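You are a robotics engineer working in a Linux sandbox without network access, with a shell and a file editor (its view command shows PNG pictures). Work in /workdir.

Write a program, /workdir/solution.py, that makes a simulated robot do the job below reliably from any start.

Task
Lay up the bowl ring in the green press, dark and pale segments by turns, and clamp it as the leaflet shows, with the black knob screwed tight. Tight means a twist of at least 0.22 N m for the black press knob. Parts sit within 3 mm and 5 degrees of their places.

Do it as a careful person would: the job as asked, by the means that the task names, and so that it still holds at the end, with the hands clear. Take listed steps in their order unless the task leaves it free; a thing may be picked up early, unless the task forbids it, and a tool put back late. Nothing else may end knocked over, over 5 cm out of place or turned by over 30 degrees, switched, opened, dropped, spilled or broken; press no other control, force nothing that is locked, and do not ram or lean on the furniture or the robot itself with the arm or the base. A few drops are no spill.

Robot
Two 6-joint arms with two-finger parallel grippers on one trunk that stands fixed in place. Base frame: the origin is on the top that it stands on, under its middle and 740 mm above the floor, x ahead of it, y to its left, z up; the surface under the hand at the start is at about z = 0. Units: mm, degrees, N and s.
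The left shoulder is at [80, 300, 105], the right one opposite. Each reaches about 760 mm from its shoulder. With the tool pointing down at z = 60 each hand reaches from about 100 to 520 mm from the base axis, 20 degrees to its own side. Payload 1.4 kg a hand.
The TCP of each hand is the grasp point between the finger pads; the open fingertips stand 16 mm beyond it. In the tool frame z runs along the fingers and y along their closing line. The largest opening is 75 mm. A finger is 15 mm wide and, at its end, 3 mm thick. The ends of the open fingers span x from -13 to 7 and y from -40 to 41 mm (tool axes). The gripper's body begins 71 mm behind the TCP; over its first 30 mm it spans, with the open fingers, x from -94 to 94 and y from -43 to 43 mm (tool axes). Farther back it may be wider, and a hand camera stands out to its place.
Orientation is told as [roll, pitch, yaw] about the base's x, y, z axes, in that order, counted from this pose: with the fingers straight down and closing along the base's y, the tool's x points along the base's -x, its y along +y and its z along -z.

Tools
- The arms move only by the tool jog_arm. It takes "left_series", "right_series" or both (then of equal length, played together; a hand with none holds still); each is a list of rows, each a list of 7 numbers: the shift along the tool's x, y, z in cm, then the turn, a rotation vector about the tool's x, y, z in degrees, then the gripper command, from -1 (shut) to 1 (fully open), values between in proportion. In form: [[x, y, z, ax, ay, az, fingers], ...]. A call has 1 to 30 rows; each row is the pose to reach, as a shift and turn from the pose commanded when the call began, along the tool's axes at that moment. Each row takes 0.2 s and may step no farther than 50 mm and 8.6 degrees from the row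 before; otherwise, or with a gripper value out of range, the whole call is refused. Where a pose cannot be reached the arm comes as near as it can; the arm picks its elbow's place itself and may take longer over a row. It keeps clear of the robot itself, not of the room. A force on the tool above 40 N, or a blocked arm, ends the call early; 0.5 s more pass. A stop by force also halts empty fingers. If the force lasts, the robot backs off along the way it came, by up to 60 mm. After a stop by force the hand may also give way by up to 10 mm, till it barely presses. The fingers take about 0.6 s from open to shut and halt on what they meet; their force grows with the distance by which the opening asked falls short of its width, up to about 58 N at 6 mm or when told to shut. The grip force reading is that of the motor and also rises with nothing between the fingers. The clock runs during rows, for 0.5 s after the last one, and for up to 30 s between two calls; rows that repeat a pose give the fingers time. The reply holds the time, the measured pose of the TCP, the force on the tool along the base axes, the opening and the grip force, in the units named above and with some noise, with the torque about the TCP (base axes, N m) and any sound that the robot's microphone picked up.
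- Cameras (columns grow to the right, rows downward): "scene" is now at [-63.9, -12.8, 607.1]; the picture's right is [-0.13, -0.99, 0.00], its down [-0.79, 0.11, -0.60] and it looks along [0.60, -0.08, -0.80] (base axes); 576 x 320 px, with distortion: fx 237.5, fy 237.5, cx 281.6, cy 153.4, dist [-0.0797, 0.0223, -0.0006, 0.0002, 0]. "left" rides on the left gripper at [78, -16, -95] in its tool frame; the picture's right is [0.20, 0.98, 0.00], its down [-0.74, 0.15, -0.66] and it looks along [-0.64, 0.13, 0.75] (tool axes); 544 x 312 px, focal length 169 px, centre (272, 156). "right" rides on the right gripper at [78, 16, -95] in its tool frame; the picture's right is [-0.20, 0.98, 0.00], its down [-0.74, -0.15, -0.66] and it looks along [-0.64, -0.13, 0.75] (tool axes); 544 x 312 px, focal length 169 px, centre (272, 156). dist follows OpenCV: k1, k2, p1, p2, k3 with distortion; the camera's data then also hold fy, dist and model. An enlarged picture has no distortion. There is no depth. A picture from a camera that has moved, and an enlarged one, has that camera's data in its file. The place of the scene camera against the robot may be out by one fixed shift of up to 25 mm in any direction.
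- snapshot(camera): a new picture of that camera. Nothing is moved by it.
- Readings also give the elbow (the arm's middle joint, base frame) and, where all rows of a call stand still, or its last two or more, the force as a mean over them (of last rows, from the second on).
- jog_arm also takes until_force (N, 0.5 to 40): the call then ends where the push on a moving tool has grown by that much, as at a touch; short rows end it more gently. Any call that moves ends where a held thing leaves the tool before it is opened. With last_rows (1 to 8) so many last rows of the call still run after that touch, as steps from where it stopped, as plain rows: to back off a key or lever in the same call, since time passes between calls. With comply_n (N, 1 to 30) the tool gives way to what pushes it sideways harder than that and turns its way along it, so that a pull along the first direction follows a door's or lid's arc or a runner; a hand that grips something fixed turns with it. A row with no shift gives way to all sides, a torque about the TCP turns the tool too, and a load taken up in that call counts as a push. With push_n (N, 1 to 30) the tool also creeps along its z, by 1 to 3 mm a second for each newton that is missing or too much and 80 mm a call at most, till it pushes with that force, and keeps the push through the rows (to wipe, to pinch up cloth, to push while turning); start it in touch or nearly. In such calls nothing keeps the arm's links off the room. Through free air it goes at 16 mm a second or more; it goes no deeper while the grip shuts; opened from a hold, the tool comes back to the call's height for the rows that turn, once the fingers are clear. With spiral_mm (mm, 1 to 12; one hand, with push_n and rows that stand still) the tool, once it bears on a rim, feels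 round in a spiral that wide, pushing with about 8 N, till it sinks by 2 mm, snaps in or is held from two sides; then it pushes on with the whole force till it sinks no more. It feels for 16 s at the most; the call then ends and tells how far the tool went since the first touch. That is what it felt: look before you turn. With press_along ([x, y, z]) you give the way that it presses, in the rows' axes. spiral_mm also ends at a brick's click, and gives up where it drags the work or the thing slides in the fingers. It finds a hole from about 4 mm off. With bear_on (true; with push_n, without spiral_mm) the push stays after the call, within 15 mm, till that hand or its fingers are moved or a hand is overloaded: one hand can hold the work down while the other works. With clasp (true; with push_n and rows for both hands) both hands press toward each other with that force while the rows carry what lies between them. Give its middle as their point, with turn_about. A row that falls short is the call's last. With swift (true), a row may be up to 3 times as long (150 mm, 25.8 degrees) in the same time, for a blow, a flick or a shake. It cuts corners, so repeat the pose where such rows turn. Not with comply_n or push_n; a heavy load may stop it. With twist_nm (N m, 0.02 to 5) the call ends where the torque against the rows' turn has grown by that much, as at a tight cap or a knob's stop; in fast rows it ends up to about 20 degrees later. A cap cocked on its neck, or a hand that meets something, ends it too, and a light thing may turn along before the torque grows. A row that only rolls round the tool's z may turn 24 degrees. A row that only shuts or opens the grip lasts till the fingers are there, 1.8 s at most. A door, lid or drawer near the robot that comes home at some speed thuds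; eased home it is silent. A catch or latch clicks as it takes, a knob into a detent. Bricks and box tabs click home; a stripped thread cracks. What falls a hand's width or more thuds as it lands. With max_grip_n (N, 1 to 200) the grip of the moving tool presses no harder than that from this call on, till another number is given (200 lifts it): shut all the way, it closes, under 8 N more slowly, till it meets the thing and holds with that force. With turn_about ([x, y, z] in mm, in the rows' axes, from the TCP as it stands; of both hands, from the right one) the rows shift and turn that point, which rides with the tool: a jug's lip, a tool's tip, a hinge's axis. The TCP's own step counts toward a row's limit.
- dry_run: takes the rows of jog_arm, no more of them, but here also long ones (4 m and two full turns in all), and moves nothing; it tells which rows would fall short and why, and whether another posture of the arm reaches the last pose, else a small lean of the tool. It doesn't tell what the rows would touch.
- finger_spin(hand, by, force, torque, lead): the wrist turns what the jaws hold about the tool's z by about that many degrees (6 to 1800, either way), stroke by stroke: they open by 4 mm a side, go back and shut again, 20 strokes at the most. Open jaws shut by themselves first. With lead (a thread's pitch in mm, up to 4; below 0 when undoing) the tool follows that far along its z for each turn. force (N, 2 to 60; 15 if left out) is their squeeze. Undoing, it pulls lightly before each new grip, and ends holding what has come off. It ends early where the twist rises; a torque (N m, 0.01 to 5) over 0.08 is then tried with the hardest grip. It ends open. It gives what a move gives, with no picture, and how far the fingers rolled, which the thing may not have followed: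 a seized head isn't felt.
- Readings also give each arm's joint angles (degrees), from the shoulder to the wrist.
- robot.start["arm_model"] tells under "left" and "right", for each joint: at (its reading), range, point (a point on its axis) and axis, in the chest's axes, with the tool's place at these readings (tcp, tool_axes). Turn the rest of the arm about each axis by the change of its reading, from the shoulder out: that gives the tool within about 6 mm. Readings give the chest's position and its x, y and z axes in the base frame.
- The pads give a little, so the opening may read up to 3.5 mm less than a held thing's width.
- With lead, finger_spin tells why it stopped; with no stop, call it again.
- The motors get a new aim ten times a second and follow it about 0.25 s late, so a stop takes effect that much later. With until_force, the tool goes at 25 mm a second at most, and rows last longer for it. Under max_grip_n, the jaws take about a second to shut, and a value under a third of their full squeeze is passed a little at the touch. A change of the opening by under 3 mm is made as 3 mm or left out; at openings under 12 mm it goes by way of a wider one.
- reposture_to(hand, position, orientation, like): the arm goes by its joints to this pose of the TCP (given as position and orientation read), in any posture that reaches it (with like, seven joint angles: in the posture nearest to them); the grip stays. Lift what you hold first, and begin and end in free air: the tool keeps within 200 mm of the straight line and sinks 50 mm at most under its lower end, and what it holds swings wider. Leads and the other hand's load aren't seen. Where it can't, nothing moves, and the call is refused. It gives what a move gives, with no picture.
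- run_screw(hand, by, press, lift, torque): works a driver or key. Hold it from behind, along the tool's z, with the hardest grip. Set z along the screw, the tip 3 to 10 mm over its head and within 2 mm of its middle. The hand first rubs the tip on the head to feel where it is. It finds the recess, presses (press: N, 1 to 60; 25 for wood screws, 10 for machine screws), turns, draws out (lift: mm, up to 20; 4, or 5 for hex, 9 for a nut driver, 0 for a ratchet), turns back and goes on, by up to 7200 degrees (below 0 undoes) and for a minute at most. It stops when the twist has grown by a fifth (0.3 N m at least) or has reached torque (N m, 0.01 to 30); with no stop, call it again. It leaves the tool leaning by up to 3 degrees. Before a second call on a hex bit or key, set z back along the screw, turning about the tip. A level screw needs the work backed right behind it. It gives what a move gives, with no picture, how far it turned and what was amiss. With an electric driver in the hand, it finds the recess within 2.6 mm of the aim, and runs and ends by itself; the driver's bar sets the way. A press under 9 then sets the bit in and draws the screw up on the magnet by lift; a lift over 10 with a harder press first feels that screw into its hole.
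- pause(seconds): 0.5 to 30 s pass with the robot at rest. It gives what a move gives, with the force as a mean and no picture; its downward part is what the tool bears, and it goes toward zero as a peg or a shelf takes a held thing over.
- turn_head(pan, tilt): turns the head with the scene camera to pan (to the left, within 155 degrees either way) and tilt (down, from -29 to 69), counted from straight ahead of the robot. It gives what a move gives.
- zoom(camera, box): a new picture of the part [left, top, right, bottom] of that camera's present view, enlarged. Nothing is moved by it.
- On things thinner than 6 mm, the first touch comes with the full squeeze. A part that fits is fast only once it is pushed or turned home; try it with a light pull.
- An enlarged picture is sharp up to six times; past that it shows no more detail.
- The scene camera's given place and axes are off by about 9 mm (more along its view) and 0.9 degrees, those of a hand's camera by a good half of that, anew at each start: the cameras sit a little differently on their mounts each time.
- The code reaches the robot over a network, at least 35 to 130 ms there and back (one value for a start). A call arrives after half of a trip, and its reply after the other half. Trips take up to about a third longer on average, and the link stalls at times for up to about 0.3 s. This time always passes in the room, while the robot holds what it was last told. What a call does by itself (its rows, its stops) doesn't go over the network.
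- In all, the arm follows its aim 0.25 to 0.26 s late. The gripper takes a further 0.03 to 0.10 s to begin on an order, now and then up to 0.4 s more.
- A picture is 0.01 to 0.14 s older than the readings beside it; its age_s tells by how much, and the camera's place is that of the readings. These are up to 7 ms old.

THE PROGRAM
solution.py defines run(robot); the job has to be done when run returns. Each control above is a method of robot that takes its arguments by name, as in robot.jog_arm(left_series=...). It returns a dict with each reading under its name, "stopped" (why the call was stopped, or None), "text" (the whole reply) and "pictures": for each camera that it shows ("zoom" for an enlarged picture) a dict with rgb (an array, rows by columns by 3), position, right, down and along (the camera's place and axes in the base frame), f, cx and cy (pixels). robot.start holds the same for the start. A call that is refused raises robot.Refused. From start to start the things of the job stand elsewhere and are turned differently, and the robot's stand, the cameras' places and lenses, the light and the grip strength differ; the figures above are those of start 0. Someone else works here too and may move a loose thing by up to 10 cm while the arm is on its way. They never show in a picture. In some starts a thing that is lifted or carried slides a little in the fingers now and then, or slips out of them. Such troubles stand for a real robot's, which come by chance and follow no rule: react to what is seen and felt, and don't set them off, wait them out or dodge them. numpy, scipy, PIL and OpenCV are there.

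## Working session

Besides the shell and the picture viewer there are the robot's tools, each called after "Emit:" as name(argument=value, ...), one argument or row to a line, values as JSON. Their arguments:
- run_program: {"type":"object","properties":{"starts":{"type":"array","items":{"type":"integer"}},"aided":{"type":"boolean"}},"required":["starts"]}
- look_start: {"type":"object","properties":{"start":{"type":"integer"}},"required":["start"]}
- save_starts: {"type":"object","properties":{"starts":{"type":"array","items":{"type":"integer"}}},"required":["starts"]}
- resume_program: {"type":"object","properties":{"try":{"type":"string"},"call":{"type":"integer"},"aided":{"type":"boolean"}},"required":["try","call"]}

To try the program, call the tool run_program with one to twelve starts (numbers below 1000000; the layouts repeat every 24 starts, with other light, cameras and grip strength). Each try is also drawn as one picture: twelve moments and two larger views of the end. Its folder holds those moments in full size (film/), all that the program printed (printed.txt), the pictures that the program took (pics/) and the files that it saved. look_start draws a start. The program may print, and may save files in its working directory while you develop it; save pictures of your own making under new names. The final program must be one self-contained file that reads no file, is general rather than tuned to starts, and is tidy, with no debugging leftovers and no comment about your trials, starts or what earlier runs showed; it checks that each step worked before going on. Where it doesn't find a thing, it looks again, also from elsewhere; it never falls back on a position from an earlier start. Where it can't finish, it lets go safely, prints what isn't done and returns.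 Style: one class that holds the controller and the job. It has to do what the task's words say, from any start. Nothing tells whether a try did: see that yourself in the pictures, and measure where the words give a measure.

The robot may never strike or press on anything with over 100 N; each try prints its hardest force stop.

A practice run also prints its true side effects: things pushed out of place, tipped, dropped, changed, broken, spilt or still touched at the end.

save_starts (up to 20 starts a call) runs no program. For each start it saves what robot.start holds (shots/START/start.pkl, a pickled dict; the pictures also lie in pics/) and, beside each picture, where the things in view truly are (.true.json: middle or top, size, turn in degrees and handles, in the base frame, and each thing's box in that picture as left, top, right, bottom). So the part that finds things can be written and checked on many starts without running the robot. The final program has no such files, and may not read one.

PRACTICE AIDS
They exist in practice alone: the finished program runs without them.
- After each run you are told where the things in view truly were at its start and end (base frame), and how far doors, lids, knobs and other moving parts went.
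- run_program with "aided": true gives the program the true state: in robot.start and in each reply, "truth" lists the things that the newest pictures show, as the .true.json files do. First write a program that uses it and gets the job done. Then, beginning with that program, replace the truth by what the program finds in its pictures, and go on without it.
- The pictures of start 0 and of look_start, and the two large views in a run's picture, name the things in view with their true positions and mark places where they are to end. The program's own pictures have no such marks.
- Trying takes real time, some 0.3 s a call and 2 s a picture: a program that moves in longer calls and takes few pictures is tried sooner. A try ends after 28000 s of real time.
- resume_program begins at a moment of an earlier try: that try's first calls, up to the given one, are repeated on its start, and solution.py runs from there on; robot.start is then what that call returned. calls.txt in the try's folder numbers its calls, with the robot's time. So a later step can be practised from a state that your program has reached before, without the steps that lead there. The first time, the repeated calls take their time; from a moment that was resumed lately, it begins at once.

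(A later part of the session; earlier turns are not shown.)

```bash
cd /workdir && wc -l src/*.py && cat mk.sh && cat dev/ed.py && grep -n "    def \|^def \|^class " src/*.py | sed -E 's/    def //; s/\(self,? ?/(/' | cut -c5-100
```

```text
  144 src/10_geo.py
  129 src/20_solids.py
  289 src/30_vision.py
   77 src/40_grips.py
  534 src/50_class.py
  186 src/60_plan.py
  471 src/70_job.py
 1830 total
#!/bin/sh
cd /workdir && cat src/10_geo.py src/20_solids.py src/30_vision.py src/40_grips.py src/50_class.py src/60_plan.py src/70_job.py > dev/job.py && grep -v '# dbg$' dev/job.py > dev/final.py && python -m py_compile dev/job.py dev/final.py && wc -l dev/job.py dev/final.py
class F:
    def __init__(s,name): s.p='/workdir/src/'+name; s.s=open(s.p).read()
    def rep(s,a,b,cnt=1):
        assert s.s.count(a)>=1,a
        assert cnt!=1 or s.s.count(a)==1,('many',a)
        s.s=s.s.replace(a,b); return s
    def between(s,a,b,new):
        i=s.s.index(a); k=s.s.index(b,i); s.s=s.s[:i]+new+s.s[k:]; return s
    def save(s): open(s.p,'w').write(s.s)
10_geo.py:22:def pose(axes=np.eye(3), at=(0, 0, 0)):
10_geo.py:29:def turn(vector):
10_geo.py:33:def shift(vector):
10_geo.py:37:def turn_vector(T):
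10_geo.py:41:def moved(T, points):
10_geo.py:45:def difference(A, B):
10_geo.py:50:def nudged(T, step):
10_geo.py:55:def tilt(direction):
10_geo.py:60:def unit(vector):
10_geo.py:64:def ramp(value, zero, one):
10_geo.py:77:def mirrored(side, joints):
10_geo.py:82:def forward(side, joints):
10_geo.py:95:def inverse(side, T):
10_geo.py:97:dot(u, v):
10_geo.py:117:def folded(swing):
10_geo.py:122:def fold_room(joints):
10_geo.py:127:def leeway(joints):
10_geo.py:132:def in_range(joints, beyond=0.0):
10_geo.py:139:def jacobian(function, at, step=0.01):
20_solids.py:10:def polygon(radius, count, phase=0.0):
20_solids.py:15:def prism(outline, bottom, top):
20_solids.py:19:def cylinder(radius, bottom, top, chamfer=0.0, count=24):
20_solids.py:24:def make_solid(pieces, gap, holes=(), keep=None):
20_solids.py:54:def outside(planes, points):
20_solids.py:59:def lowest(solid, T):
20_solids.py:63:def make_press(contents=()):
20_solids.py:65:decagon(apothem):
20_solids.py:68:distinct(points, along):
20_solids.py:82:def leanings(tilts, count):
20_solids.py:87:def spins(span, step):
20_solids.py:125:def finger_poses(opening):
30_vision.py:6:def chroma(rgb):
30_vision.py:12:def white_point(rgb, where=True):
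30_vision.py:22:def camera_pose(picture):
30_vision.py:27:def make_view(picture, T, white):
30_vision.py:38:def colour_map(view, kind):
30_vision.py:45:def colour_rule(view, kind):
30_vision.py:67:def project(view, points):
30_vision.py:72:def point_at(view, pixels, height):
30_vision.py:78:def sample(image, pixels):
30_vision.py:83:def from_above(view, image, middle, size, cell, height):
30_vision.py:91:def fill(image, outlines):
30_vision.py:97:def silhouette(view, things):
30_vision.py:103:def hidden(planes, eye, points, swell):
30_vision.py:111:def visible_edges(view, solid, T):
30_vision.py:129:def edge_evidence(view, solid, T, offsets, colour):
30_vision.py:162:def fit_pose(views, solid, guess, spread, searches, colour=None, axes=np.eye(3)
30_vision.py:191:def overlap(view, solid, T, colour):
30_vision.py:200:def fit_held(view, kind, tool, held):
30_vision.py:211:length(fit):
30_vision.py:223:def match_guesses(view, solid, near, colour):
30_vision.py:263:def is_level(T):
30_vision.py:267:def refit(view, kind, guess, lean=None):
30_vision.py:282:def best_pose(view, kind, near):
40_grips.py:9:def pinches(kind, T):
40_grips.py:32:def grips(kind, T):
40_grips.py:55:def resting_attitudes(kind, T):
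40_grips.py:67:def distance_to(things, points):
50_class.py:15:class BowlRingJob:
50_class.py:19:__init__(robot):
50_class.py:32:_new_arm(side):
50_class.py:45:_read_pose(side, reading):
50_class.py:49:_read(arm, reading):
50_class.py:59:_joint_errors(joints, model):
50_class.py:65:_model_tool(arm, joints, model):
50_class.py:68:_model_camera(arm, joints, model):
50_class.py:71:_tool(arm, joints=None):
50_class.py:75:_joints_for(arm, T):
50_class.py:79:_learn(arm, camera, covariance):
50_class.py:96:_command(control, **arguments):
50_class.py:106:_send(arm, aims):
50_class.py:117:_row_lengths(arm, aims):
50_class.py:123:_steer(arm, aims, hold=0):
50_class.py:136:_friction(arm, joints):
50_class.py:141:_follow(arm, path, hold=0):
50_class.py:150:_get_in_step(arm):
50_class.py:162:_settle(arm, goal, point, tolerance, tries=6):
50_class.py:189:_raised(arm, T, height, back=0):
50_class.py:202:_dip(arm, T, depth):
50_class.py:206:_glide(arm, goal, hold=0):
50_class.py:216:_set_grip(arm, opening, rows=3):
50_class.py:220:_obstacles():
50_class.py:223:_room(arm, tool, opening, load=None, ignore=None):
50_class.py:234:_room_behind(points):
50_class.py:239:_travel(arm, goal, hold=0):
50_class.py:250:    room(joints):
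50_class.py:272:_park(arm):
50_class.py:283:_zoom(camera, T, points):
50_class.py:296:_scene_view(points):
50_class.py:307:_hand_view(arm, points):
50_class.py:320:_around(middle, radius):
50_class.py:323:_turn_head(pan, tilt):
50_class.py:329:_find_board():
50_class.py:347:_level_on_board(press):
50_class.py:372:_balance_colours():
50_class.py:383:_fit_press(view, guess, spread, error):
50_class.py:399:_sight_press(arm, view, error=4):
50_class.py:412:_viewpoints(arm, target, distance, margin):
50_class.py:423:_calibrate(arm):
50_class.py:443:_in_press(point, margin=0):
50_class.py:446:_ground(point):
50_class.py:452:_missing(kind):
50_class.py:456:_cover(view, part, width):
50_class.py:462:_shows(view, part):
50_class.py:468:_spots(view, kind, middle, size):
50_class.py:490:_search(view, middle, size, kinds, close):
50_class.py:492:    note(kind, fit):
50_class.py:516:_survey():
50_class.py:527:_inspect(arm, middle, radius, kind):
60_plan.py:4:_strain(joints):
60_plan.py:10:_pick_costs(ways, joints):
60_plan.py:17:_pick_check(arm, ways):
60_plan.py:21:    check(i):
60_plan.py:37:_cheapest(costs, extra_cost):
60_plan.py:49:_tools_at(kind, place, held):
60_plan.py:57:_place_costs(arm, kind, tools):
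60_plan.py:63:_plan_direct(arm, part, places):
60_plan.py:79:    tightness(place, way, i):
60_plan.py:91:_free_spots(part):
60_plan.py:110:_rest_tools(arm, part, held):
60_plan.py:132:_plan_rest(arm, part, held, widths, costs, wrists):
60_plan.py:138:    tightness(i, choice):
60_plan.py:145:_plan_transfer(arm, part):
60_plan.py:161:_plan(parts, places, looks):
60_plan.py:175:_stack_height():
60_plan.py:179:_places(kind):
70_job.py:3:_candidates(kind):
70_job.py:8:_look_at(arm, point, radius, kind):
70_job.py:19:_find(kind):
70_job.py:35:_approach(parts, places):
70_job.py:66:_take(plan):
70_job.py:94:_check_load(arm):
70_job.py:98:_let_go(arm, opening):
70_job.py:108:_sight_load(arm):
70_job.py:123:_press_view(arm):
70_job.py:128:_sight_both(arm):
70_job.py:138:_set_down(arm):
70_job.py:142:    choose():
70_job.py:170:_lean(arm, depth, aside=np.zeros(3)):
70_job.py:177:_goal(arm, place):
70_job.py:188:_slide_in(arm, place, miss):
70_job.py:207:_seat(arm, place):
70_job.py:215:    miss():
70_job.py:244:_note_placed(kind, place):
70_job.py:248:_ring_views():
70_job.py:268:_review():
70_job.py:291:_find_stud(arm, place):
70_job.py:302:    miss():
70_job.py:322:_thread(arm, place):
70_job.py:339:_swing(arm, height, way):
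70_job.py:348:_stroke(arm, height):
70_job.py:360:_screw(arm, place):
70_job.py:387:_empty_hand(arm):
70_job.py:400:_lower_load(arm):
70_job.py:408:mark(label):  # dbg
70_job.py:411:_step(kind):
70_job.py:442:_assemble():
70_job.py:455:do():
70_job.py:470:def run(robot):
```

```bash
cd /workdir && cat src/40_grips.py src/60_plan.py
```

```text
# ------------------------------------------------------------------------------------------ grips

TIP = 16.0  # from the TCP to the fingertips
GRIPPER = prism([[-99, -48], [15, -48], [15, 48], [-99, 48]], -200, -68)
CAMERA = prism([[15, -130], [15, -112], [84, -90], [103, -108], [86, -128]], 0, 36)[:, [0, 2, 1]]  # with its stalk
BODY = {side: make_solid([GRIPPER, CAMERA * [1, way, 1]], 14) for side, way in (('left', -1), ('right', 1))}


def pinches(kind, T):
    """The lines along which a part can be pinched, in its own frame.

    Each is (direction, a point on it, width, the spots of the pad on which that point may lie as
    (x, depth behind the fingertip) with the best first, whether the part can go to its place so).
    """
    if SOLIDS[kind] is SEGMENT:
        ends = [(Y, 4 * X, 48.4, [(-1, 2), (-1, -1)], False)] if T[2, 0] > 0.7 else []  # else it slips out
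        return [(X, 0 * X, 22, [(-4, 0), (-4, -2.5)], True),
                (Z, 0 * X, 22, [(-4, 1), (-4, -2), (-4, -4)], False)] + ends
    if kind == 'knob':
        return ([(np.r_[way, 0], 4 * Z, 39.9, [(-4, 12), (-4, 9), (-4, 6)], True) for way in polygon(1, 6, 30)[:3]]
                + [(np.r_[way, 0], 4 * Z, 44, [(-2, 9), (-2, 6)], False) for way in polygon(1, 6)[:3]])
    level = unit(np.cross(T[2, :3], Z) + 1e-6 * X)
    diameters = [turn(angle * Z)[:3, :3] @ level for angle in range(0, 180, 15)]
    if kind == 'plate':
        return [(way, 4 * Z, 2 * HUB_RADIUS, [(-1, 5), (-1, 2), (-1, 0)], True) for way in diameters]
    if abs(T[2, 2]) > 0.8:
        return [(way, 0 * X, 26, [(0, 3), (0, 1), (0, -1)], True) for way in diameters]
    return ([(way, 0 * X, 26, [(-1, 6), (-1, 3), (3, 5)], False) for way in diameters]
            + [(Z, 0 * X, 10, [(-2, 3), (-2, 0), (-2, -3), (-2, -6)], False)])


def grips(kind, T):
    """Arrays of ways to take a part at pose T: `tool` as the fingers shut, `held` the part's pose in
    the tool once they have turned it square to the pads, `width`, `final` and `cost`."""
    found = []
    pitch, roll = (a.ravel() for a in np.meshgrid(np.arange(-49, 36, 3.5), [0, -10, 10, -20, 20, -30, 30]))
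    for direction, point, width, spots, final in pinches(kind, T):
        across = T[:3, :3] @ direction
        if abs(across[2]) > 0.72:
            continue
        down = unit(across[2] * across - Z)
        askew = 0 if kind == 'plate' else 20 if width > 10 else 30  # how far the pads may turn the part
        use = np.flatnonzero(abs(roll) <= askew)
        for y in (across, -across):
            square = pose(np.c_[np.cross(y, down), y, down], moved(T, point[None])[0]) @ turn(pitch[:, None] * Y)
            for rank, (x, depth) in enumerate(spots):
                back = shift([-x, 0, depth - TIP])
                tool = square @ turn(roll[:, None] * X) @ back
                cost = (tilt(-tool[:, :3, 2]) / 30) ** 2 + (roll / max(8, askew - 14)) ** 2 + 0.3 * rank
                found += [(tool[use], inv(square[use] @ back) @ T, np.full(len(use), width),
                           np.full(len(use), final), cost[use])]
    return Record(**dict(zip(('tool', 'held', 'width', 'final', 'cost'), map(np.concatenate, zip(*found)))))


def resting_attitudes(kind, T):
    """The attitudes in which a part may be set down: (attitude, cost, the lean from which it
    still falls into it). The one in which it goes to its place is free of cost."""
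    if SOLIDS[kind] is SEGMENT:
        return [(np.eye(4), 0, 27), (turn(180 * X), 0, 27), (turn(90 * Y), 20, 25), (turn(-90 * Y), 20, 25)]
    if kind == 'collar':
        return [(np.eye(4), 0, 48), (turn(180 * X), 0, 48)]
    if kind == 'knob':
        return [(np.eye(4), 0, 24)] + [(turn(90 * X) @ spin, 20, 20) for spin in spins(360, 60)]
    return [(np.eye(4), 0, 0)]


def distance_to(things, points):
    """The least distance from some points to any of the (solid, pose), up to 40 mm."""
    least = 40.0
    for solid, T in things:
        near = points[norm(points - T[:3, 3], axis=1) < solid.radius + least]
        if len(near):
            local = moved(inv(T), near)
            least = min(least, *(outside(planes, local).min() for planes in solid.hulls))
    return least


    # --------------------------------------------------------------------------------- planning

    @staticmethod
    def _strain(joints):
        """A cost for postures near the end of a joint's range, stretched or swung far round; infinite out of range."""
        room = leeway(joints)
        excess = np.maximum(0, [(7 - room) / 4, (52 - joints[..., 2]) / 7, (abs(joints[..., 0]) - 58) / 7])
        return np.where(room > 0.5, (excess ** 2).sum(0), np.inf)

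    def _pick_costs(self, ways, joints):
        """What each grip costs at its joint angles. One like an earlier try is dearer."""
        costs = ways.cost + self._strain(joints)
        for tool, likeness in self.tried:
            costs = costs + 5 * np.exp(-((difference(ways.tool, tool) / likeness) ** 2).sum(1))
        return costs

    def _pick_check(self, arm, ways):
        """A function that tells for a grip's number how wide to open, and what its tightness costs."""
        known = {}

        def check(i):
            if i not in known:
                known[i] = None, np.inf
                for gap, cost in ((18, 0), (10, 1.5)):
                    room = min(self._room(arm, ways.tool[i] @ shift(-back * Z), ways.width[i] + gap)
                               for back in (0, 12))
                    cost += max(0, 3 - room) / 2 + 8 * max(0, 1 - room)
                    if room > -1.5 and cost < known[i][1]:
                        known[i] = ways.width[i] + gap, cost
                    if room > 1:
                        break
            return known[i]

        return check

    @staticmethod
    def _cheapest(costs, extra_cost):
        """The index and cost of the best choice, where a further cost is dear to work out."""
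        best, patience = (None, np.inf), 400
        for flat in np.argsort(costs, axis=None)[:8000]:
            index = np.unravel_index(flat, costs.shape)
            patience -= best[0] is not None
            if not (patience and costs[index] < best[1] - 0.2):
                break
            cost = costs[index] + extra_cost(*index)
            best = (index, cost) if cost < best[1] else best
        return best

    def _tools_at(self, kind, place, held):
        """The tool's poses that have a held part at its place: one for each way the part fits there."""
        ways = [np.eye(4), turn(180 * X)] if SOLIDS[kind] is SEGMENT else spins(360, 15)
        tools = np.array([place @ way @ inv(held) for way in ways])
        if kind == 'collar':
            tools = np.where(tools[..., 2:3, 2:3] > 0, place @ turn(180 * X) @ inv(place) @ tools, tools)
        return tools

    def _place_costs(self, arm, kind, tools):
        """What it costs to reach the tool's poses at a place, and the way there from above."""
        rise = 12 if SOLIDS[kind] is SEGMENT else STUD_TOP + 12 - self._stack_height()
        costs = sum(self._strain(self._joints_for(arm, shift(up * Z) @ tools)) for up in (0, rise))
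        return costs + (tilt(-tools[..., :3, 2]) / (8 if kind == 'knob' else 25)) ** 2

    def _plan_direct(self, arm, part, places):
        """The best grip in which an arm can take a part straight to one of the places, or None."""
        ways = grips(part.kind, part.T)
        pick_joints = self._joints_for(arm, ways.tool)
        pick_costs = self._pick_costs(ways, pick_joints)
        use = np.flatnonzero(ways.final & np.isfinite(pick_costs))
        places = [place for place in places
                  if all(norm((other.T - place)[:2, 3]) > 30 for other in self.loose if other is not part)]
        if not len(use) or not places:
            return None
        tools = np.array([self._tools_at(part.kind, place, ways.held[use]) for place in places])
        wrist = self._joints_for(arm, tools)[..., 5] - pick_joints[use, 5]
        here = abs(pick_joints[use] - arm.joints).max(1) * (not arm.parked)
        costs = pick_costs[use] + self._place_costs(arm, part.kind, tools) + (abs(wrist) + here) / 250
        check = self._pick_check(arm, ways)

        def tightness(place, way, i):
            cost = check(use[i])[1]
            room = self._room(arm, tools[place, way, i], ways.width[use[i]] + 6, ignore=part) if cost < np.inf else 0
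            return cost + (max(0, 3 - room) if room > 1 else np.inf)

        index, cost = self._cheapest(costs, tightness)
        if index is None:
            return None
        i = use[index[2]]
        return Record(arm=arm, part=part, tool=ways.tool[i], held=ways.held[i], width=ways.width[i],
                      opening=check(i)[0], place=places[index[0]], cost=cost)

    def _free_spots(self, part):
        """Some well spread points on the board where a part can be set down, handy for the main arm."""
        radius = SOLIDS[part.kind].radius
        x, y = (np.arange(-half, half, 15) for half in BOARD_SIZE / 2 - radius - 12)
        points = moved(self.board, np.stack(np.broadcast_arrays(x[:, None], y, BOARD_TOP), -1).reshape(-1, 3))
        others = [(other.T, SOLIDS[other.kind].radius) for other in self.loose if other is not part]
        if part.kind != 'plate' and self.plate_rest is not None:
            others.append((self.plate_rest, 60))
        gap = np.min([norm(points[:, :2] - T[:2, 3], axis=1) - size - radius
                      for T, size in others + [(self.press, PRESS_RADIUS)]], 0)
        reach = norm(points[:, :2] - SHOULDER[self.main.side][:2], axis=1)
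        costs = (np.maximum(0, 40 - gap) / 15) ** 2 + (np.maximum(0, abs(reach - 320) - 90) / 40) ** 2 \
            + norm(points - part.T[:3, 3], axis=1) / 400 + np.where(gap < 4, np.inf, 0)
        spots = []
        while len(spots) < 12 and costs.min() < np.inf:
            spots.append((points[costs.argmin()], costs.min()))
            costs[norm(points - spots[-1][0], axis=1) < 50] = np.inf
        return spots

    def _rest_tools(self, arm, part, held):
        """For each way of holding a part, the poses of the tool that set it down on free spots, with
        their costs and the poses in which the part then comes to rest: arrays by grip and choice."""
        solid, spots = SOLIDS[part.kind], self._free_spots(part)
        attitudes, bonus, limits = map(np.array, zip(*resting_attitudes(part.kind, part.T)))
        tools = attitudes[:, None] @ inv(held)
        slant = tilt(-tools[..., :3, 2])
        lean = np.clip((slant - 20) * 0.7, 0, limits[:, None])  # the part falls the rest of the way
        costs = bonus[:, None] + 1.5 * (lean / (limits[:, None] + 1)) ** 2 + ((slant - lean) / 30) ** 2
        costs[slant - lean > 65] = np.inf
        best = costs.argmin(0), np.arange(len(held))
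        costs = costs[best]
        leaning = turn(lean[best][:, None] * unit(np.cross(Z, tools[best][:, :3, 2]))) @ attitudes[best[0]]
        stand, final = (shift(np.outer([-lowest(solid, T) for T in poses], Z)) @ poses
                        for poses in (leaning, attitudes[best[0]]))
        bases = np.array([shift(spot) @ spin for spot, _ in spots for spin in spins(360, 15)]).reshape(-1, 4, 4)
        tools, final = bases @ (stand @ inv(held))[:, None], bases @ final[:, None]
        costs = costs[:, None] + np.repeat([cost for _, cost in spots], 24) + self._strain(self._joints_for(arm, tools))
        if solid is SEGMENT:  # lying across the main arm's reach, it can be taken either way round
            costs += 4 * (final[..., :2, 1] * unit(final[..., :2, 3] - SHOULDER[self.main.side][:2])).sum(-1) ** 2
        return tools, costs, final

    def _plan_rest(self, arm, part, held, widths, costs, wrists):
        """Among several grips, each with its cost so far and its wrist angle, the best to set a part down
        from: its number, the tool's pose there, the pose in which the part comes to rest, and the cost."""
        tools, rest_costs, final = self._rest_tools(arm, part, held)
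        costs = costs[:, None] + rest_costs + abs(self._joints_for(arm, tools)[..., 5] - wrists[:, None]) / 250

        def tightness(i, choice):
            room = self._room(arm, tools[i, choice], widths[i] + 7, ignore=part)
            return max(0, 4 - room) / 2 if room > -2 else np.inf

        index, cost = self._cheapest(costs, tightness)
        return index and (index[0], tools[index], final[index], cost)

    def _plan_transfer(self, arm, part):
        """The best way for an arm to set a part down upright and handy, or nearer to that, or None."""
        ways = grips(part.kind, part.T)
        pick_joints = self._joints_for(arm, ways.tool)
        pick_costs = self._pick_costs(ways, pick_joints) + abs(pick_joints - arm.joints).max(1) / 100 * (not arm.parked)
        check = self._pick_check(arm, ways)
        possible = (i for i in np.argsort(pick_costs)[:1500] if pick_costs[i] < np.inf and check(i)[0])
        use = np.array(list(islice(possible, 250)), int)
        rest = len(use) and self._plan_rest(arm, part, ways.held[use], ways.width[use],
                                            pick_costs[use] + [check(i)[1] for i in use], pick_joints[use, 5])
        if not rest:
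            return None
        i = use[rest[0]]
        return Record(arm=arm, part=part, tool=ways.tool[i], held=ways.held[i], width=ways.width[i],
                      opening=check(i)[0], place=None, cost=rest[3] + 6 + 2 * self.transfers)

    def _plan(self, parts, places, looks):
        """What to do next: take one of the parts to a place or, if none can go there yet, rearrange one.

        The more looks the hand over the parts has had at them, the dearer is a change of hands.
        """
        plans = [plan for part in parts if (plan := self._plan_direct(self.main, part, places))]
        if not plans or min(plan.cost for plan in plans) > 7 + 2 * self.transfers:
            for part in parts:
                for arm in self.arms:
                    if plan := self._plan_transfer(arm, part):
                        plan.cost += 1.5 * (arm is not self.main) + (0.5 + 2 * looks ** 2) * arm.parked
                        plans.append(plan)
        return min(plans, key=lambda plan: plan.cost, default=None)

    def _stack_height(self):
        """The top of what lies in the press."""
        return PRESS_FLOOR + 22 + sum({'plate': 24, 'collar': 10}.get(part.kind, 0) for part in self.placed)

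    def _places(self, kind):
        """The free places for a kind of part. Dark segments take every other side of the decagon."""
        if SOLIDS[kind] is not SEGMENT:
            return [self.press @ shift((self._stack_height() - lowest(SOLIDS[kind], np.eye(4))) * Z)]
        places = [self.press @ turn(36 * side * Z) @ shift([RING_RADIUS, 0, PRESS_FLOOR + 11])
                  for side in range(kind == 'pale', 10, 2)]
        return [place for place in places if all(norm(place[:3, 3] - part.T[:3, 3]) > 15 for part in self.placed)]
```

```bash
cd /workdir && cat src/70_job.py
```

```text
    # --------------------------------------------------------------------------------- handling

    def _candidates(self, kind):
        """The likeliest loose parts of a kind, no more than are still wanted."""
        parts = [part for part in self.loose if part.kind == kind]
        return sorted(parts, key=lambda part: -part.merit)[:self._missing(kind)]

    def _look_at(self, arm, point, radius, kind):
        """Renew the loose parts round a point with a hand's camera, if the arm can get a view of it."""
        for distance in (230, 300, 380):
            choices = np.array(self._viewpoints(arm, point, distance, 30))
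            if len(choices):
                slant = tilt(unit((self._tool(arm, choices) @ arm.mount)[:, :3, 3] - point))
                arm.grip = 75.0
                self._travel(arm, choices[np.argmin(slant + 0.3 * abs(choices - arm.joints).max(1))], hold=4)
                self._inspect(arm, point, radius, kind)
                return

    def _find(self, kind):
        """Loose parts of a kind. If none is known, look with the scene camera and then with the hands."""
        for offset in (0, -35):
            if not self._candidates(kind):
                self._survey()
            patches = [self.board[:3, 3] + [x + offset, y + offset, 20]
                       for x in (-140, 90) for y in (-340, -110, 110, 340)]
            for patch in sorted(patches, key=lambda patch: -abs(patch[1])):
                if not self._candidates(kind):
                    arm = min(self.arms, key=lambda arm: norm(SHOULDER[arm.side] - patch) - 150 * (arm is self.main))
                    self._calibrate(arm)
                    self._look_at(arm, patch, 130, kind)
        if not self._candidates(kind):
            raise RuntimeError(f'no {NAMES[kind]} was found')
        return self._candidates(kind)

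    def _approach(self, parts, places):
        """Choose one of the parts and a grip and bring the hand over it. The plan rests on a look from there."""
        kind, watcher = parts[0].kind, None
        for looks in range(5):
            plan = self._plan(parts, places, looks)
            if plan is None:
                self.loose = [part for part in self.loose if not any(part is other for other in parts)]
                raise InterruptedError(f'no way to take the {NAMES[kind]} as it was seen')
            arm, spot = plan.arm, plan.part.T[:3, 3]
            if len(arm.sightings) < 4:
                self._calibrate(arm)
                return self._approach(parts, places)
            hover = self._raised(arm, plan.tool, 30, back=25)
            if arm is watcher and abs(hover - arm.joints).max() < 12 * looks ** 2:
                return plan
            arm.grip = 75.0
            self._travel(arm, hover, hold=3)
            if plan.part.seen and self._in_press(spot):  # measured against the press already
                self._sight_press(arm, self._press_view(arm))
                return plan
            arm.fix = np.eye(4)
            self._inspect(arm, spot, SOLIDS[kind].radius + 30, kind)
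            parts = [part for part in self.loose if part.kind == kind and part.seen and norm(part.T[:3, 3] - spot) < 35]
            if not parts:
                self.loose = [part for part in self.loose if part is not plan.part]
                self.tried.append((plan.tool, 30))
                self._look_at(arm, spot, 130, kind)
                raise InterruptedError(f'the {NAMES[kind]} is not where it was')
            watcher = arm
        raise InterruptedError(f'no steady view of the {NAMES[kind]}')

    def _take(self, plan):
        """Pinch a part as planned and lift it."""
        arm, tip = plan.arm, shift(TIP * Z)
        before = self._raised(arm, plan.tool, 6, back=20)
        arm.grip = min(75.0, plan.opening)
        self.tried.append((plan.tool, 14))
        self._travel(arm, before, hold=1)
        self._settle(arm, self._tool(arm, before), tip, (3, 6, 3), tries=3)
        self._glide(arm, plan.tool, hold=1)
        self._settle(arm, plan.tool, tip, (1.6, 1.6, 2), tries=6)
        miss = difference(plan.tool @ tip, self._tool(arm) @ tip)
        print('  take', plan.part.kind, plan.width, miss)  # dbg
        self.loose = [part for part in self.loose if part is not plan.part]
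        if norm(miss[:2]) < 4 and -4 < miss[2] < 7:
            self._set_grip(arm, 0, rows=4)
        if abs(arm.opening - plan.width + 1.5) > 4.5 or arm.grip:
            print('  opening', arm.opening)  # dbg
            self._let_go(arm, plan.opening)
            self._look_at(arm, plan.part.T[:3, 3], 130, plan.part.kind)
            raise InterruptedError(f'the fingers missed the {NAMES[plan.part.kind]}')
        off = difference(inv(self._tool(arm)) @ plan.tool @ plan.held, plan.held) * [1, 0, 1, 0, 1, 0]
        arm.load = Record(kind=plan.part.kind, T=plan.part.T, width=arm.opening, held=nudged(plan.held, off))
        if plan.part.kind == 'plate' and self.plate_rest is None:
            self.plate_rest = plan.part.T
        self._glide(arm, shift(30 * Z) @ self._tool(arm))
        self._check_load(arm)

    @staticmethod
    def _check_load(arm):
        if arm.opening < arm.load.width - 6:
            raise InterruptedError(f'the {NAMES[arm.load.kind]} slipped out of the fingers')

    def _let_go(self, arm, opening):
        """Take the strain off, open the fingers and draw them away."""
        arm.load = None
        self._steer(arm, [arm.joints])
        self._set_grip(arm, opening)
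        tool = self._tool(arm)
        if abs(tool[2, 1]) > 0.5:  # one finger lies under the part
            self._glide(arm, shift(-25 * unit(tool[:3, 2] * [1, 1, 0]) - 2 * Z) @ tool)
        self._glide(arm, shift(22 * Z) @ self._tool(arm) @ shift(-8 * Z))

    def _sight_load(self, arm):
        """Measure how the part sits in the fingers. Returns its pose as the camera has it."""
        self._check_load(arm)
        load = arm.load
        middle = (self._tool(arm) @ load.held)[:3, 3]
        rings = [self._around(middle + up * Z, SOLIDS[load.kind].radius + 4) for up in (-10, 10)]
        view = self._hand_view(arm, np.vstack(rings))
        tool = self._tool(arm)
        fit = fit_held(view, load.kind, tool, load.held)
        print('  load', load.kind, round(fit.support, 2), fit.count, difference(inv(tool) @ fit.T, load.held))  # dbg
        if fit.support < 0.4:
            raise InterruptedError(f'the {NAMES[load.kind]} does not sit in the fingers as it should')
        load.held = inv(tool) @ fit.T
        return inv(view.T) @ fit.T

    def _press_view(self, arm):
        centre = self.press[:3, 3]
        outline = self._around(centre + PRESS_FLOOR * Z, PRESS_RADIUS)
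        return self._hand_view(arm, np.vstack([outline, centre + (STUD_TOP + 8) * Z]))

    def _sight_both(self, arm):
        """Measure the load and the press from one stand of the hand, so that its own errors cancel."""
        in_camera = self._sight_load(arm)
        view = self._press_view(arm)
        view.blockers.append((OPAQUE[arm.load.kind], view.T @ in_camera))
        before, count = view.T, len(arm.sightings)  # dbg
        self._sight_press(arm, view)
        print('  press', len(arm.sightings) > count, difference(view.T, before))  # dbg
        arm.load.held = nudged(arm.mount, arm.model[6:12]) @ in_camera

    def _set_down(self, arm):
        """Put the load on a free spot of the board, after a look at that spot."""
        load, looked_at = arm.load, None

        def choose():
            return self._plan_rest(arm, load, load.held[None], [load.width], np.zeros(1), arm.joints[5:])

        for _ in range(4):
            rest = choose()
            if not rest:
                raise RuntimeError(f'there is no room to set the {NAMES[load.kind]} down')
            _, tool, final, _ = rest
            if looked_at is not None and norm(final[:3, 3] - looked_at) < 25:
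                break
            self._travel(arm, self._raised(arm, tool, 55), hold=3)
            self._check_load(arm)
            looked_at = final[:3, 3]
            self._inspect(arm, looked_at, SOLIDS[load.kind].radius + 50, None)
        with suppress(InterruptedError):
            self._sight_load(arm)
        _, tool, final, _ = choose() or rest
        self._travel(arm, self._raised(arm, tool, 18))
        self._glide(arm, shift(3 * Z) @ tool, hold=1)
        self._lean(arm, min(self._tool(arm)[2, 3] - tool[2, 3], 8) + 8)
        print('  down', difference(tool, self._tool(arm)), round(tilt(-tool[:3, 2])))  # dbg
        self._check_load(arm)
        if self._tool(arm)[2, 3] > tool[2, 3] + 11:
            raise InterruptedError('something lies in the way')
        self._let_go(arm, load.width + (11 if abs(tool[2, 1]) > 0.5 else 16))
        self.loose.append(Record(kind=load.kind, T=final, merit=GOOD_MERIT[load.kind], seen=False))
        self.transfers += 1

    def _lean(self, arm, depth, aside=np.zeros(3)):
        """Aim the load so much lower by the shoulder, and aside by the wrist. What it meets holds it back softly."""
        J = jacobian(lambda q: self._tool(arm, q) @ arm.load.held, arm.joints)[[0, 1, 5], 3:]
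        change = np.r_[0, 0, 0, solve(J.T @ J + 0.05 * np.eye(3), J.T @ aside)] + self._dip(arm, self._tool(arm), depth)
        lead = self._friction(arm, arm.joints) * np.sign(change) * ramp(abs(change), 0.1, 0.25)
        self._steer(arm, [arm.joints + change + lead], hold=1)

    def _goal(self, arm, place):
        """The tool's pose that has the load at a place, as it now sits in the fingers."""
        kind, held = arm.load.kind, arm.load.held
        tools = self._tools_at(kind, place, held)
        joints = self._joints_for(arm, tools)
        costs = self._place_costs(arm, kind, tools) + abs(joints[:, 5] - arm.joints[5]) / 100
        index, _ = self._cheapest(costs, lambda i: 0 if self._room(arm, tools[i], arm.load.width + 6) > -1 else np.inf)
        if index is None:
            raise InterruptedError(f'the {NAMES[kind]} cannot go to its place in this grip')
        return tools[index]

    def _slide_in(self, arm, place, miss):
        """Slide the segment in the hand till it drops into the trough: outward from the low inner step,
        inward from the higher rim. `miss` tells how far it is out, aside and up from its place."""
        push, turns = 4, 0
        self._lean(arm, min(miss()[2], 11) + 2.5)
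        while turns < 2 and miss()[2] < 7:
            out, aside, up = miss()
            self._lean(arm, up + 2, place[:3, :2] @ [push - out, -aside])
            print('    after', miss(), push)  # dbg
            up = miss()[2]
            if push > 0 and up < 1.4:
                return
            if push < 0:
                push = 4 if push < -14 or up < 3.5 else push - 5
            elif push > 13 or up > 4.2 and not turns:
                push, turns = -5, turns + 1
            else:
                push += 5

    def _seat(self, arm, place):
        """Seat the segment in the hand in the press's trough.

        It comes down just inside its place. Between neighbours it first comes in from outside, like a wedge.
        """
        outward, load = place[:3, 0], arm.load
        between = any(norm((part.T - place)[:2, 3]) < 55 for part in self.placed + self.loose)

        def miss():
            return difference(self._tool(arm) @ load.held, goal @ load.held)[:3] @ place[:3, :3]

        for allowed in (1.4, 1.4, 2.2):
            self._travel(arm, self._raised(arm, shift(18 * between * outward) @ self._goal(arm, place), 32), hold=4)
            self._sight_both(arm)
            goal = self._goal(arm, place)
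            joints = self._joints_for(arm, shift(2 * Z - 0.6 * outward) @ goal) + self._dip(arm, goal, -6)
            inside = self._tool(arm, joints)
            if between:
                self._settle(arm, shift(18 * outward + 24 * Z) @ inside, load.held, (2.5, 8, 2), tries=3)
                self._glide(arm, shift(18 * outward) @ inside, hold=1)
                self._settle(arm, shift(18 * outward) @ inside, load.held, (1.5, 1.5, 1.2), tries=4)
            if not between or miss()[2] < 13:
                self._glide(arm, inside, hold=1)
                self._settle(arm, inside, load.held, (0.8 if between else 0.6, 2, 1), tries=4 if between else 6)
                print('    inside', miss())  # dbg
                self._slide_in(arm, place, miss)
            self._check_load(arm)
            if miss()[2] < allowed:
                break
            self._glide(arm, shift(30 * Z) @ self._tool(arm))
        else:
            self.ring_checked = False
            raise InterruptedError('the segment does not go down into the trough')
        self._let_go(arm, 32)
        self._note_placed(load.kind, place)
        self.ring_checked = bool(self._missing(load.kind))

    def _note_placed(self, kind, place):
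        self.placed.append(Record(kind=kind, T=place))
        self.transfers, self.tried = 0, []

    def _ring_views(self):
        """Pictures of the ring from three sides."""
        arm, target, views, been = self.main, self.press[:3, 3] + PRESS_FLOOR * Z, [], [Z]
        arm.grip = 75.0
        choices = np.array(self._viewpoints(arm, target, 220, 25) + self._viewpoints(arm, target, 280, 25))
        sides = (self._tool(arm, choices) @ arm.mount)[:, :3, 3] - target
        for _ in range(3):
            novelty = norm(unit(sides)[:, None] - been, axis=2).min(1).clip(0, 0.75)
            best = np.argmax(novelty - abs(choices - arm.joints).max(1) / 1000 - norm(sides, axis=1) / 600)
            been.append(unit(sides[best]))
            self._travel(arm, choices[best], hold=4)
            view = self._press_view(arm)
            if self._sight_press(arm, view):
                view.blockers += [(PRESS, self.press)] + [(SEGMENT, part.T) for part in self.placed]
                views.append(view)
        print('  views', len(views), np.array(been[1:]).ravel())  # dbg
        if len(views) < 2:
            raise InterruptedError('the ring could not be made out')
        return views

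    def _review(self):
        """Look the ring over. Segments that do not sit in the trough count as loose again."""
        views, seated = self._ring_views(), []
        self.ring_checked = True
        if len(self.placed) == 10 and not self._candidates('plate'):  # a lost plate may have slid down the stud
            place = self._places('plate')[0]
            hub = fit_pose(views, OPAQUE['plate'], place, [2, 2, 2, 1, 1, 1], [6, 3, 2.5, 2.5])
            if hub.support > 0.65 and norm(difference(hub.T, place)[:3]) < 2:
                self._note_placed('plate', place)
                return
        for part in self.placed:
            others = [Record(**vars(view) | {'blockers': [b for b in view.blockers if b[1] is not part.T]})
                      for view in views]
            fit = fit_pose(others, SEGMENT, part.T, [2, 2, 2, 6, 6, 4], [6, 3, 2.5, 2.5])
            error = difference(fit.T, part.T)
            print('  review', part.kind, round(fit.support, 2), fit.count, error[:3] @ part.T[:3, :3], error[3:] @ part.T[:3, :3])  # dbg
            if fit.support > 0.6 and norm(error[:2]) < 2.8 and error[2] < 1.3 and norm(error[3:]) < 3.5:
                seated.append(part)
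            else:
                print('  FLAGGED')  # dbg
                self.loose.append(Record(kind=part.kind, T=fit.T, merit=2, seen=fit.support > 0.6))
        self.placed = seated

    def _find_stud(self, arm, place):
        """Set the hole of the part in the hand on the stud's tip. Returns the pose in which it is to end.

        The joints have more play than the hole has round the tip, so the last word is the camera's.
        """
        load, top = arm.load, self._stack_height()
        self._travel(arm, self._raised(arm, shift((STUD_TOP + 8 - top) * Z) @ self._goal(arm, place), 12), hold=4)
        self._sight_both(arm)
        seat = self._goal(arm, place) @ load.held
        mouth = inv(seat) @ shift([*place[:2, 3], top])

        def miss():
            return (self._tool(arm) @ load.held @ mouth)[:3, 3] - [*place[:2, 3], STUD_TOP]

        self._glide(arm, shift((STUD_TOP + 8 - top) * Z) @ seat @ inv(load.held), hold=1)
        for aside in np.vstack([[0, 0], [0, 0], polygon(1.4, 4), polygon(2.4, 6, 30)]):
            for _ in range(4):
                above = shift([*aside, STUD_TOP + 4 - top]) @ seat @ inv(load.held)
                self._settle(arm, above, load.held @ mouth, (0.4, 2, 5), tries=5)
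                before = miss()  # dbg
                self._sight_both(arm)
                print('    aimed', aside, before, miss())  # dbg
                if norm(miss()[:2] - aside) < 0.7:
                    break
            self._lean(arm, miss()[2] + 7)
            print('    leaned', miss())  # dbg
            if miss()[2] < -2.5:
                return seat
            self._lean(arm, -4)
        raise InterruptedError(f'the {NAMES[load.kind]} did not find the stud')

    def _thread(self, arm, place):
        """Slide the plate or the collar in the hand down the stud."""
        load, seat = arm.load, self._find_stud(arm, place)
        for depth in (1, 6, 12):
            self._glide(arm, shift(-depth * Z) @ seat @ inv(load.held), hold=1)
            self._lean(arm, 5)
            self._check_load(arm)
            print('    lowered', difference(self._tool(arm) @ load.held, seat))  # dbg
            if (self._tool(arm) @ load.held)[2, 3] < seat[2, 3] + 6:
                break
        else:
            self._glide(arm, shift((STUD_TOP + 8 - self._stack_height()) * Z) @ seat @ inv(load.held))
            raise InterruptedError(f'the {NAMES[load.kind]} does not slide down the stud')
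        self._let_go(arm, load.width + 16)
        self._note_placed(load.kind, place)
        self._glide(arm, shift(25 * Z) @ self._tool(arm))

    def _swing(self, arm, height, way):
        """The joint angles that swing the hand round the stud, clockwise for way 1, in steps of
        7.5 degrees and as far as they go. The knob in its grip is at the given height."""
        knob = self._tool(arm) @ arm.load.held
        yaws = np.degrees(np.arctan2(knob[1, 0], knob[0, 0])) - way * 7.5 * np.arange(33)
        knobs = shift([*self.press[:2, 3], height]) @ turn(np.outer(yaws, Z))
        joints = self._joints_for(arm, knobs @ inv(arm.load.held))
        return joints[:1 + np.cumprod(leeway(joints[1:]) > -1).sum()]

    def _stroke(self, arm, height):
        """Turn the knob in the fingers as far as the wrist goes, or till it is tight. Returns the angle.

        The twist is read at rest, between short moves.
        """
        path, start = self._swing(arm, height, 1)[1:], self._tool(arm)
        while len(path) and arm.twist < TIGHTENING:
            steps = 6 if arm.twist < 0.17 else 2
            self._follow(arm, path[:steps])
            path = path[steps:]
        return (30 - difference(self._tool(arm), start)[5]) % 360 - 30

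    def _screw(self, arm, place):
        """Screw down the knob, which the hand holds on the stud's tip, stroke by stroke."""
        load, travel, turned = arm.load, THREAD_TOP - self._stack_height(), 0
        load.held = load.held @ turn(np.degrees(np.arctan2(-load.held[1, 0], load.held[1, 1])) * Z)
        for _ in range(70):
            height = place[2, 3] + max(0, travel - THREAD_PITCH * turned / 360)
            try:
                turned += self._stroke(arm, height - (3 if turned < 400 else 1))
                print('    stroke', round(turned), arm.twist, arm.joints, arm.opening, self.robot.t)  # dbg
                if arm.twist >= TIGHTENING:
                    break
                self._set_grip(arm, 68)
                load.held = pose(DOWN, [-6, 0, 1])
                back = self._swing(arm, height, -1)
                self._follow(arm, back[:1 + (len(back) - 1) // 8 * 8], hold=1)  # its six lobes repeat every 8 steps
                self._set_grip(arm, 0, rows=2)
            except (InterruptedError, self.robot.Refused) as trouble:
                print(f'Turning on: {trouble}.')
                self._get_in_step(arm)
            self._check_load(arm)
        tight = arm.twist >= TIGHTENING
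        self._let_go(arm, 68)
        self._glide(arm, shift(25 * Z) @ self._tool(arm))
        if not tight or turned < 0.7 * 360 * travel / THREAD_PITCH:
            raise RuntimeError('the knob did not screw down tight')
        self._note_placed('knob', place)

    def _empty_hand(self, arm):
        """Set down what a hand still holds, or look for what it has lost."""
        if arm.load:
            self._get_in_step(arm)
            self._set_grip(arm, 0)
            if arm.opening > arm.load.width - 6:
                self._glide(arm, shift(30 * Z) @ self._tool(arm))
                self._set_down(arm)
            else:
                self._let_go(arm, 20)
                self.ring_checked = not (self.placed and self._missing('plate'))
                self._survey()

    def _lower_load(self, arm):
        """The last resort: lower what a hand still holds onto what lies under it, and let go."""
        if arm.load:
            self._get_in_step(arm)
            T = self._tool(arm) @ arm.load.held
            self._glide(arm, shift((self._ground(T[:3, 3]) - lowest(SOLIDS[arm.load.kind], T)) * Z) @ self._tool(arm))
            self._let_go(arm, arm.load.width + 16)

    def mark(self, label):  # dbg
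        pass  # dbg
  # dbg
    def _step(self, kind):
        """Bring one part of a kind to its place, or into a better position for that."""
        for arm in self.arms:
            self._empty_hand(arm)
        if self.main is None:
            self._find_board()
            self._balance_colours()
            self.main = min(self.arms, key=lambda arm: norm(SHOULDER[arm.side][:2] - self.press[:2, 3]))
            self._survey()
        self._calibrate(self.main)
        strays = [part for part in self._candidates(kind) if self._in_press(part.T[:3, 3], SOLIDS[kind].radius - 10)]
        if self.ring_checked:
            plan = self._approach(self._find(kind), self._places(kind))
        elif strays:
            plan = self._approach(strays, [])  # what has fallen onto the ring has to go before that is looked over
        else:
            self._review()
            return
        print(kind, plan.arm.side, plan.part.T[:3, 3].round(), 'direct' if plan.place is not None else 'transfer', round(plan.cost, 1), round(tilt(-plan.tool[:3, 2])), getattr(self.robot, 't', 0))  # dbg
        self._take(plan)
        if plan.place is None:
            self._set_down(plan.arm)
        elif SOLIDS[kind] is SEGMENT:
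            self._seat(plan.arm, plan.place)
        elif kind == 'knob':
            self._find_stud(plan.arm, plan.place)
            self.mark('onknob')  # dbg
            self._screw(plan.arm, plan.place)
        else:
            self._thread(plan.arm, plan.place)

    def _assemble(self):
        """Bring the parts to their places in the leaflet's order."""
        for _ in range(60):
            kind = next(filter(self._missing, SOLIDS), None)
            if kind is None:
                return
            try:
                self.mark(kind)  # dbg
                self._step(kind)
            except (InterruptedError, self.robot.Refused) as trouble:
                print(f'Starting this step afresh: {trouble}.')
        raise RuntimeError('too many steps went amiss')

    def do(self):
        """Do the job, leave both hands empty and clear, and tell what is not done."""
        try:
            self._assemble()
        except Exception as trouble:  # whatever it was, the hands have to let go and get clear
            print(f'Giving up: {trouble}.')
            __import__('traceback').print_exc(file=__import__('sys').stdout)  # dbg
        for arm in self.arms:
            for step in (self._empty_hand, self._lower_load, self._park):
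                with suppress(Exception):
                    step(arm)
        undone = [f'{self._missing(kind)} x {NAMES[kind]}' for kind in SOLIDS if self._missing(kind)]
        print('Not done: ' + ', '.join(undone) + '.' if undone else 'The ring is laid up and clamped.')


def run(robot):
    BowlRingJob(robot).do()
```

View /workdir/runs/031_start2413/film.png

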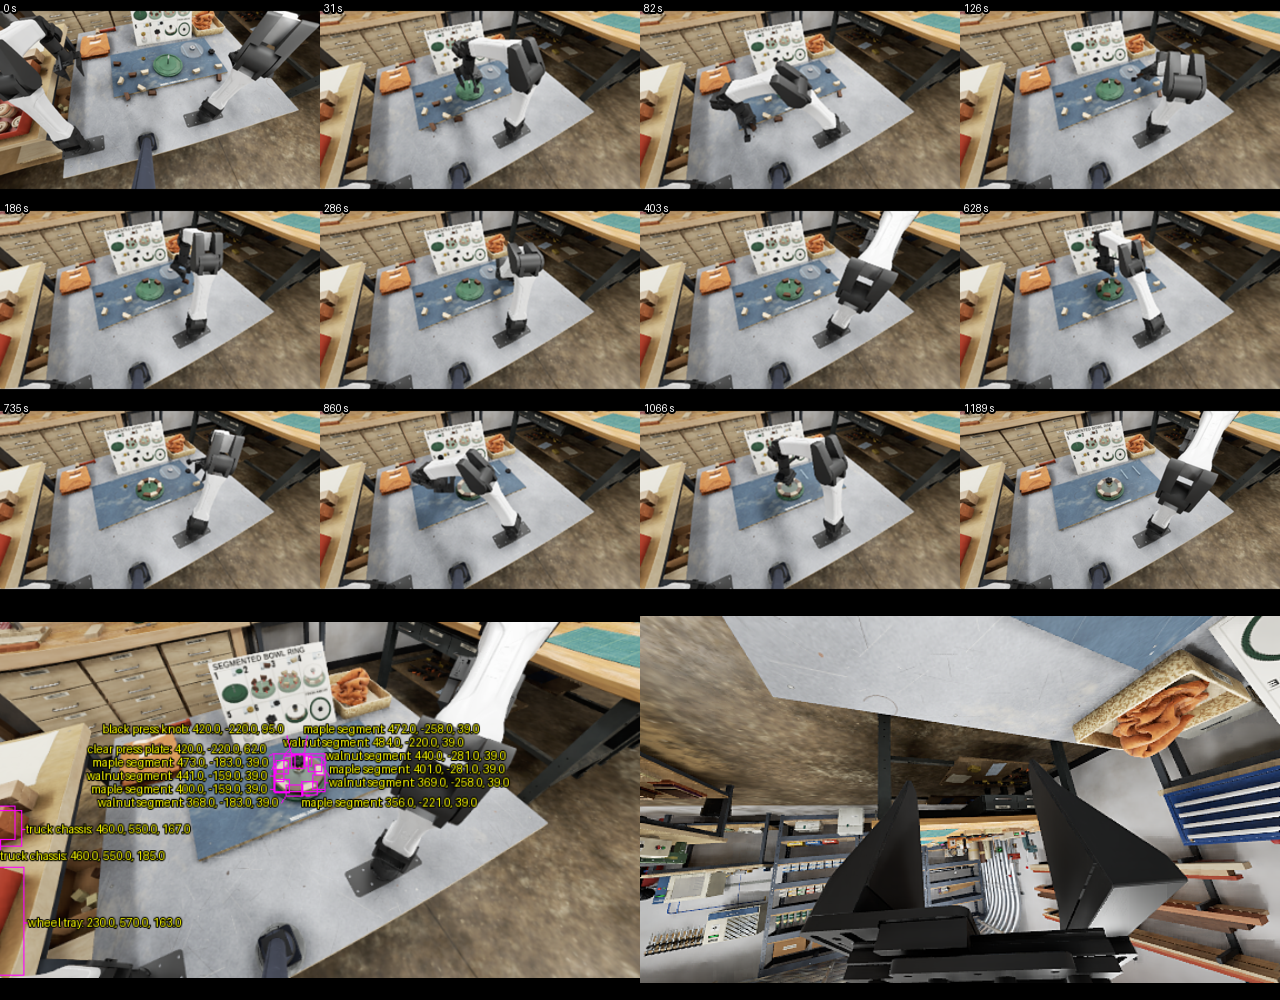

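```bash
cd /workdir && awk '{printf "%s:%s:%s ", $1, int($2), substr($4,1,4)} END {print ""}' runs/031_start2413/calls.txt | tr ' ' '\n' | grep -v ":jog_" | tr '\n' ' ' | cut -c1-3500; echo; sed -n 1,3p runs/031_start2413/calls.txt; grep -n -i "left the tool\|stop" runs/031_start2413/calls.txt | head
```

```text
1:0:repo 3:5:repo 5:9:turn 6:10:paus 7:10:snap 8:10:zoom 9:11:turn 10:13:paus 11:13:snap 12:13:zoom 13:13:zoom 14:13:zoom 15:18:zoom 16:20:zoom 17:22:zoom 20:28:zoom 22:30:zoom 24:33:zoom 26:36:zoom 28:40:zoom 30:43:zoom 32:47:zoom 42:62:zoom 43:63:zoom 53:76:zoom 60:88:zoom 61:89:zoom 73:109:zoom 75:112:zoom 82:128:zoom 84:130:zoom 85:130:zoom 96:154:zoom 98:156:zoom 104:166:zoom 106:168:zoom 107:168:zoom 116:185:zoom 118:188:zoom 125:202:zoom 126:202:zoom 135:214:zoom 137:217:zoom 144:230:zoom 146:233:zoom 147:233:zoom 156:252:zoom 164:267:zoom 166:271:zoom 168:275:zoom 170:278:zoom 171:279:zoom 180:293:zoom 187:306:zoom 188:306:zoom 197:324:zoom 204:335:zoom 205:336:zoom 215:350:zoom 222:362:zoom 223:362:zoom 231:373:zoom 237:382:zoom 238:383:zoom 247:396:zoom 248:400:zoom 249:401:zoom 250:403:zoom 251:405:zoom 252:409:zoom 253:410:zoom 254:412:zoom 255:414:zoom 256:418:zoom 257:418:zoom 258:421:zoom 259:423:zoom 260:427:zoom 261:427:zoom 262:429:zoom 263:431:zoom 264:435:zoom 265:436:zoom 266:438:zoom 267:440:zoom 268:444:zoom 269:445:zoom 270:447:zoom 271:449:zoom 272:453:zoom 273:453:zoom 274:455:zoom 275:458:zoom 276:462:zoom 277:463:zoom 278:465:zoom 281:473:zoom 283:478:zoom 287:490:zoom 289:494:zoom 291:497:zoom 293:500:zoom 297:513:zoom 309:529:zoom 311:533:zoom 313:536:zoom 314:536:zoom 322:550:zoom 329:559:zoom 330:560:zoom 341:573:zoom 343:577:zoom 345:580:zoom 347:583:zoom 353:591:zoom 354:592:zoom 374:615:zoom 383:627:zoom 384:627:zoom 399:647:zoom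 405:656:zoom 406:657:zoom 422:679:zoom 434:700:zoom 435:700:zoom 445:715:zoom 446:719:zoom 447:719:zoom 448:722:zoom 451:729:zoom 453:735:zoom 459:746:zoom 460:747:zoom 478:767:zoom 479:767:zoom 492:783:zoom 494:787:zoom 496:792:zoom 498:796:zoom 505:806:zoom 506:807:zoom 513:814:zoom 514:815:zoom 516:816:zoom 517:817:zoom 526:831:zoom 527:835:zoom 528:835:zoom 529:837:zoom 532:844:zoom 534:846:zoom 536:850:zoom 538:853:zoom 540:857:zoom 542:860:zoom 544:863:zoom 552:874:repo 558:885:zoom 559:888:zoom 560:889:zoom 561:890:zoom 562:891:zoom 563:893:zoom 564:893:zoom 565:894:zoom 568:901:zoom 570:904:zoom 572:909:zoom 574:912:zoom 576:915:zoom 578:918:zoom 580:924:zoom 588:935:zoom 589:935:zoom 593:939:zoom 594:940:zoom 597:943:zoom 598:943:zoom 607:954:zoom 613:964:zoom 614:964:zoom 619:970:zoom 620:970:zoom 623:973:zoom 624:974:zoom 627:977:zoom 628:978:zoom  

1 0.9 s reposture_to
2 4.1 s jog_arm
3 5.0 s reposture_to
```

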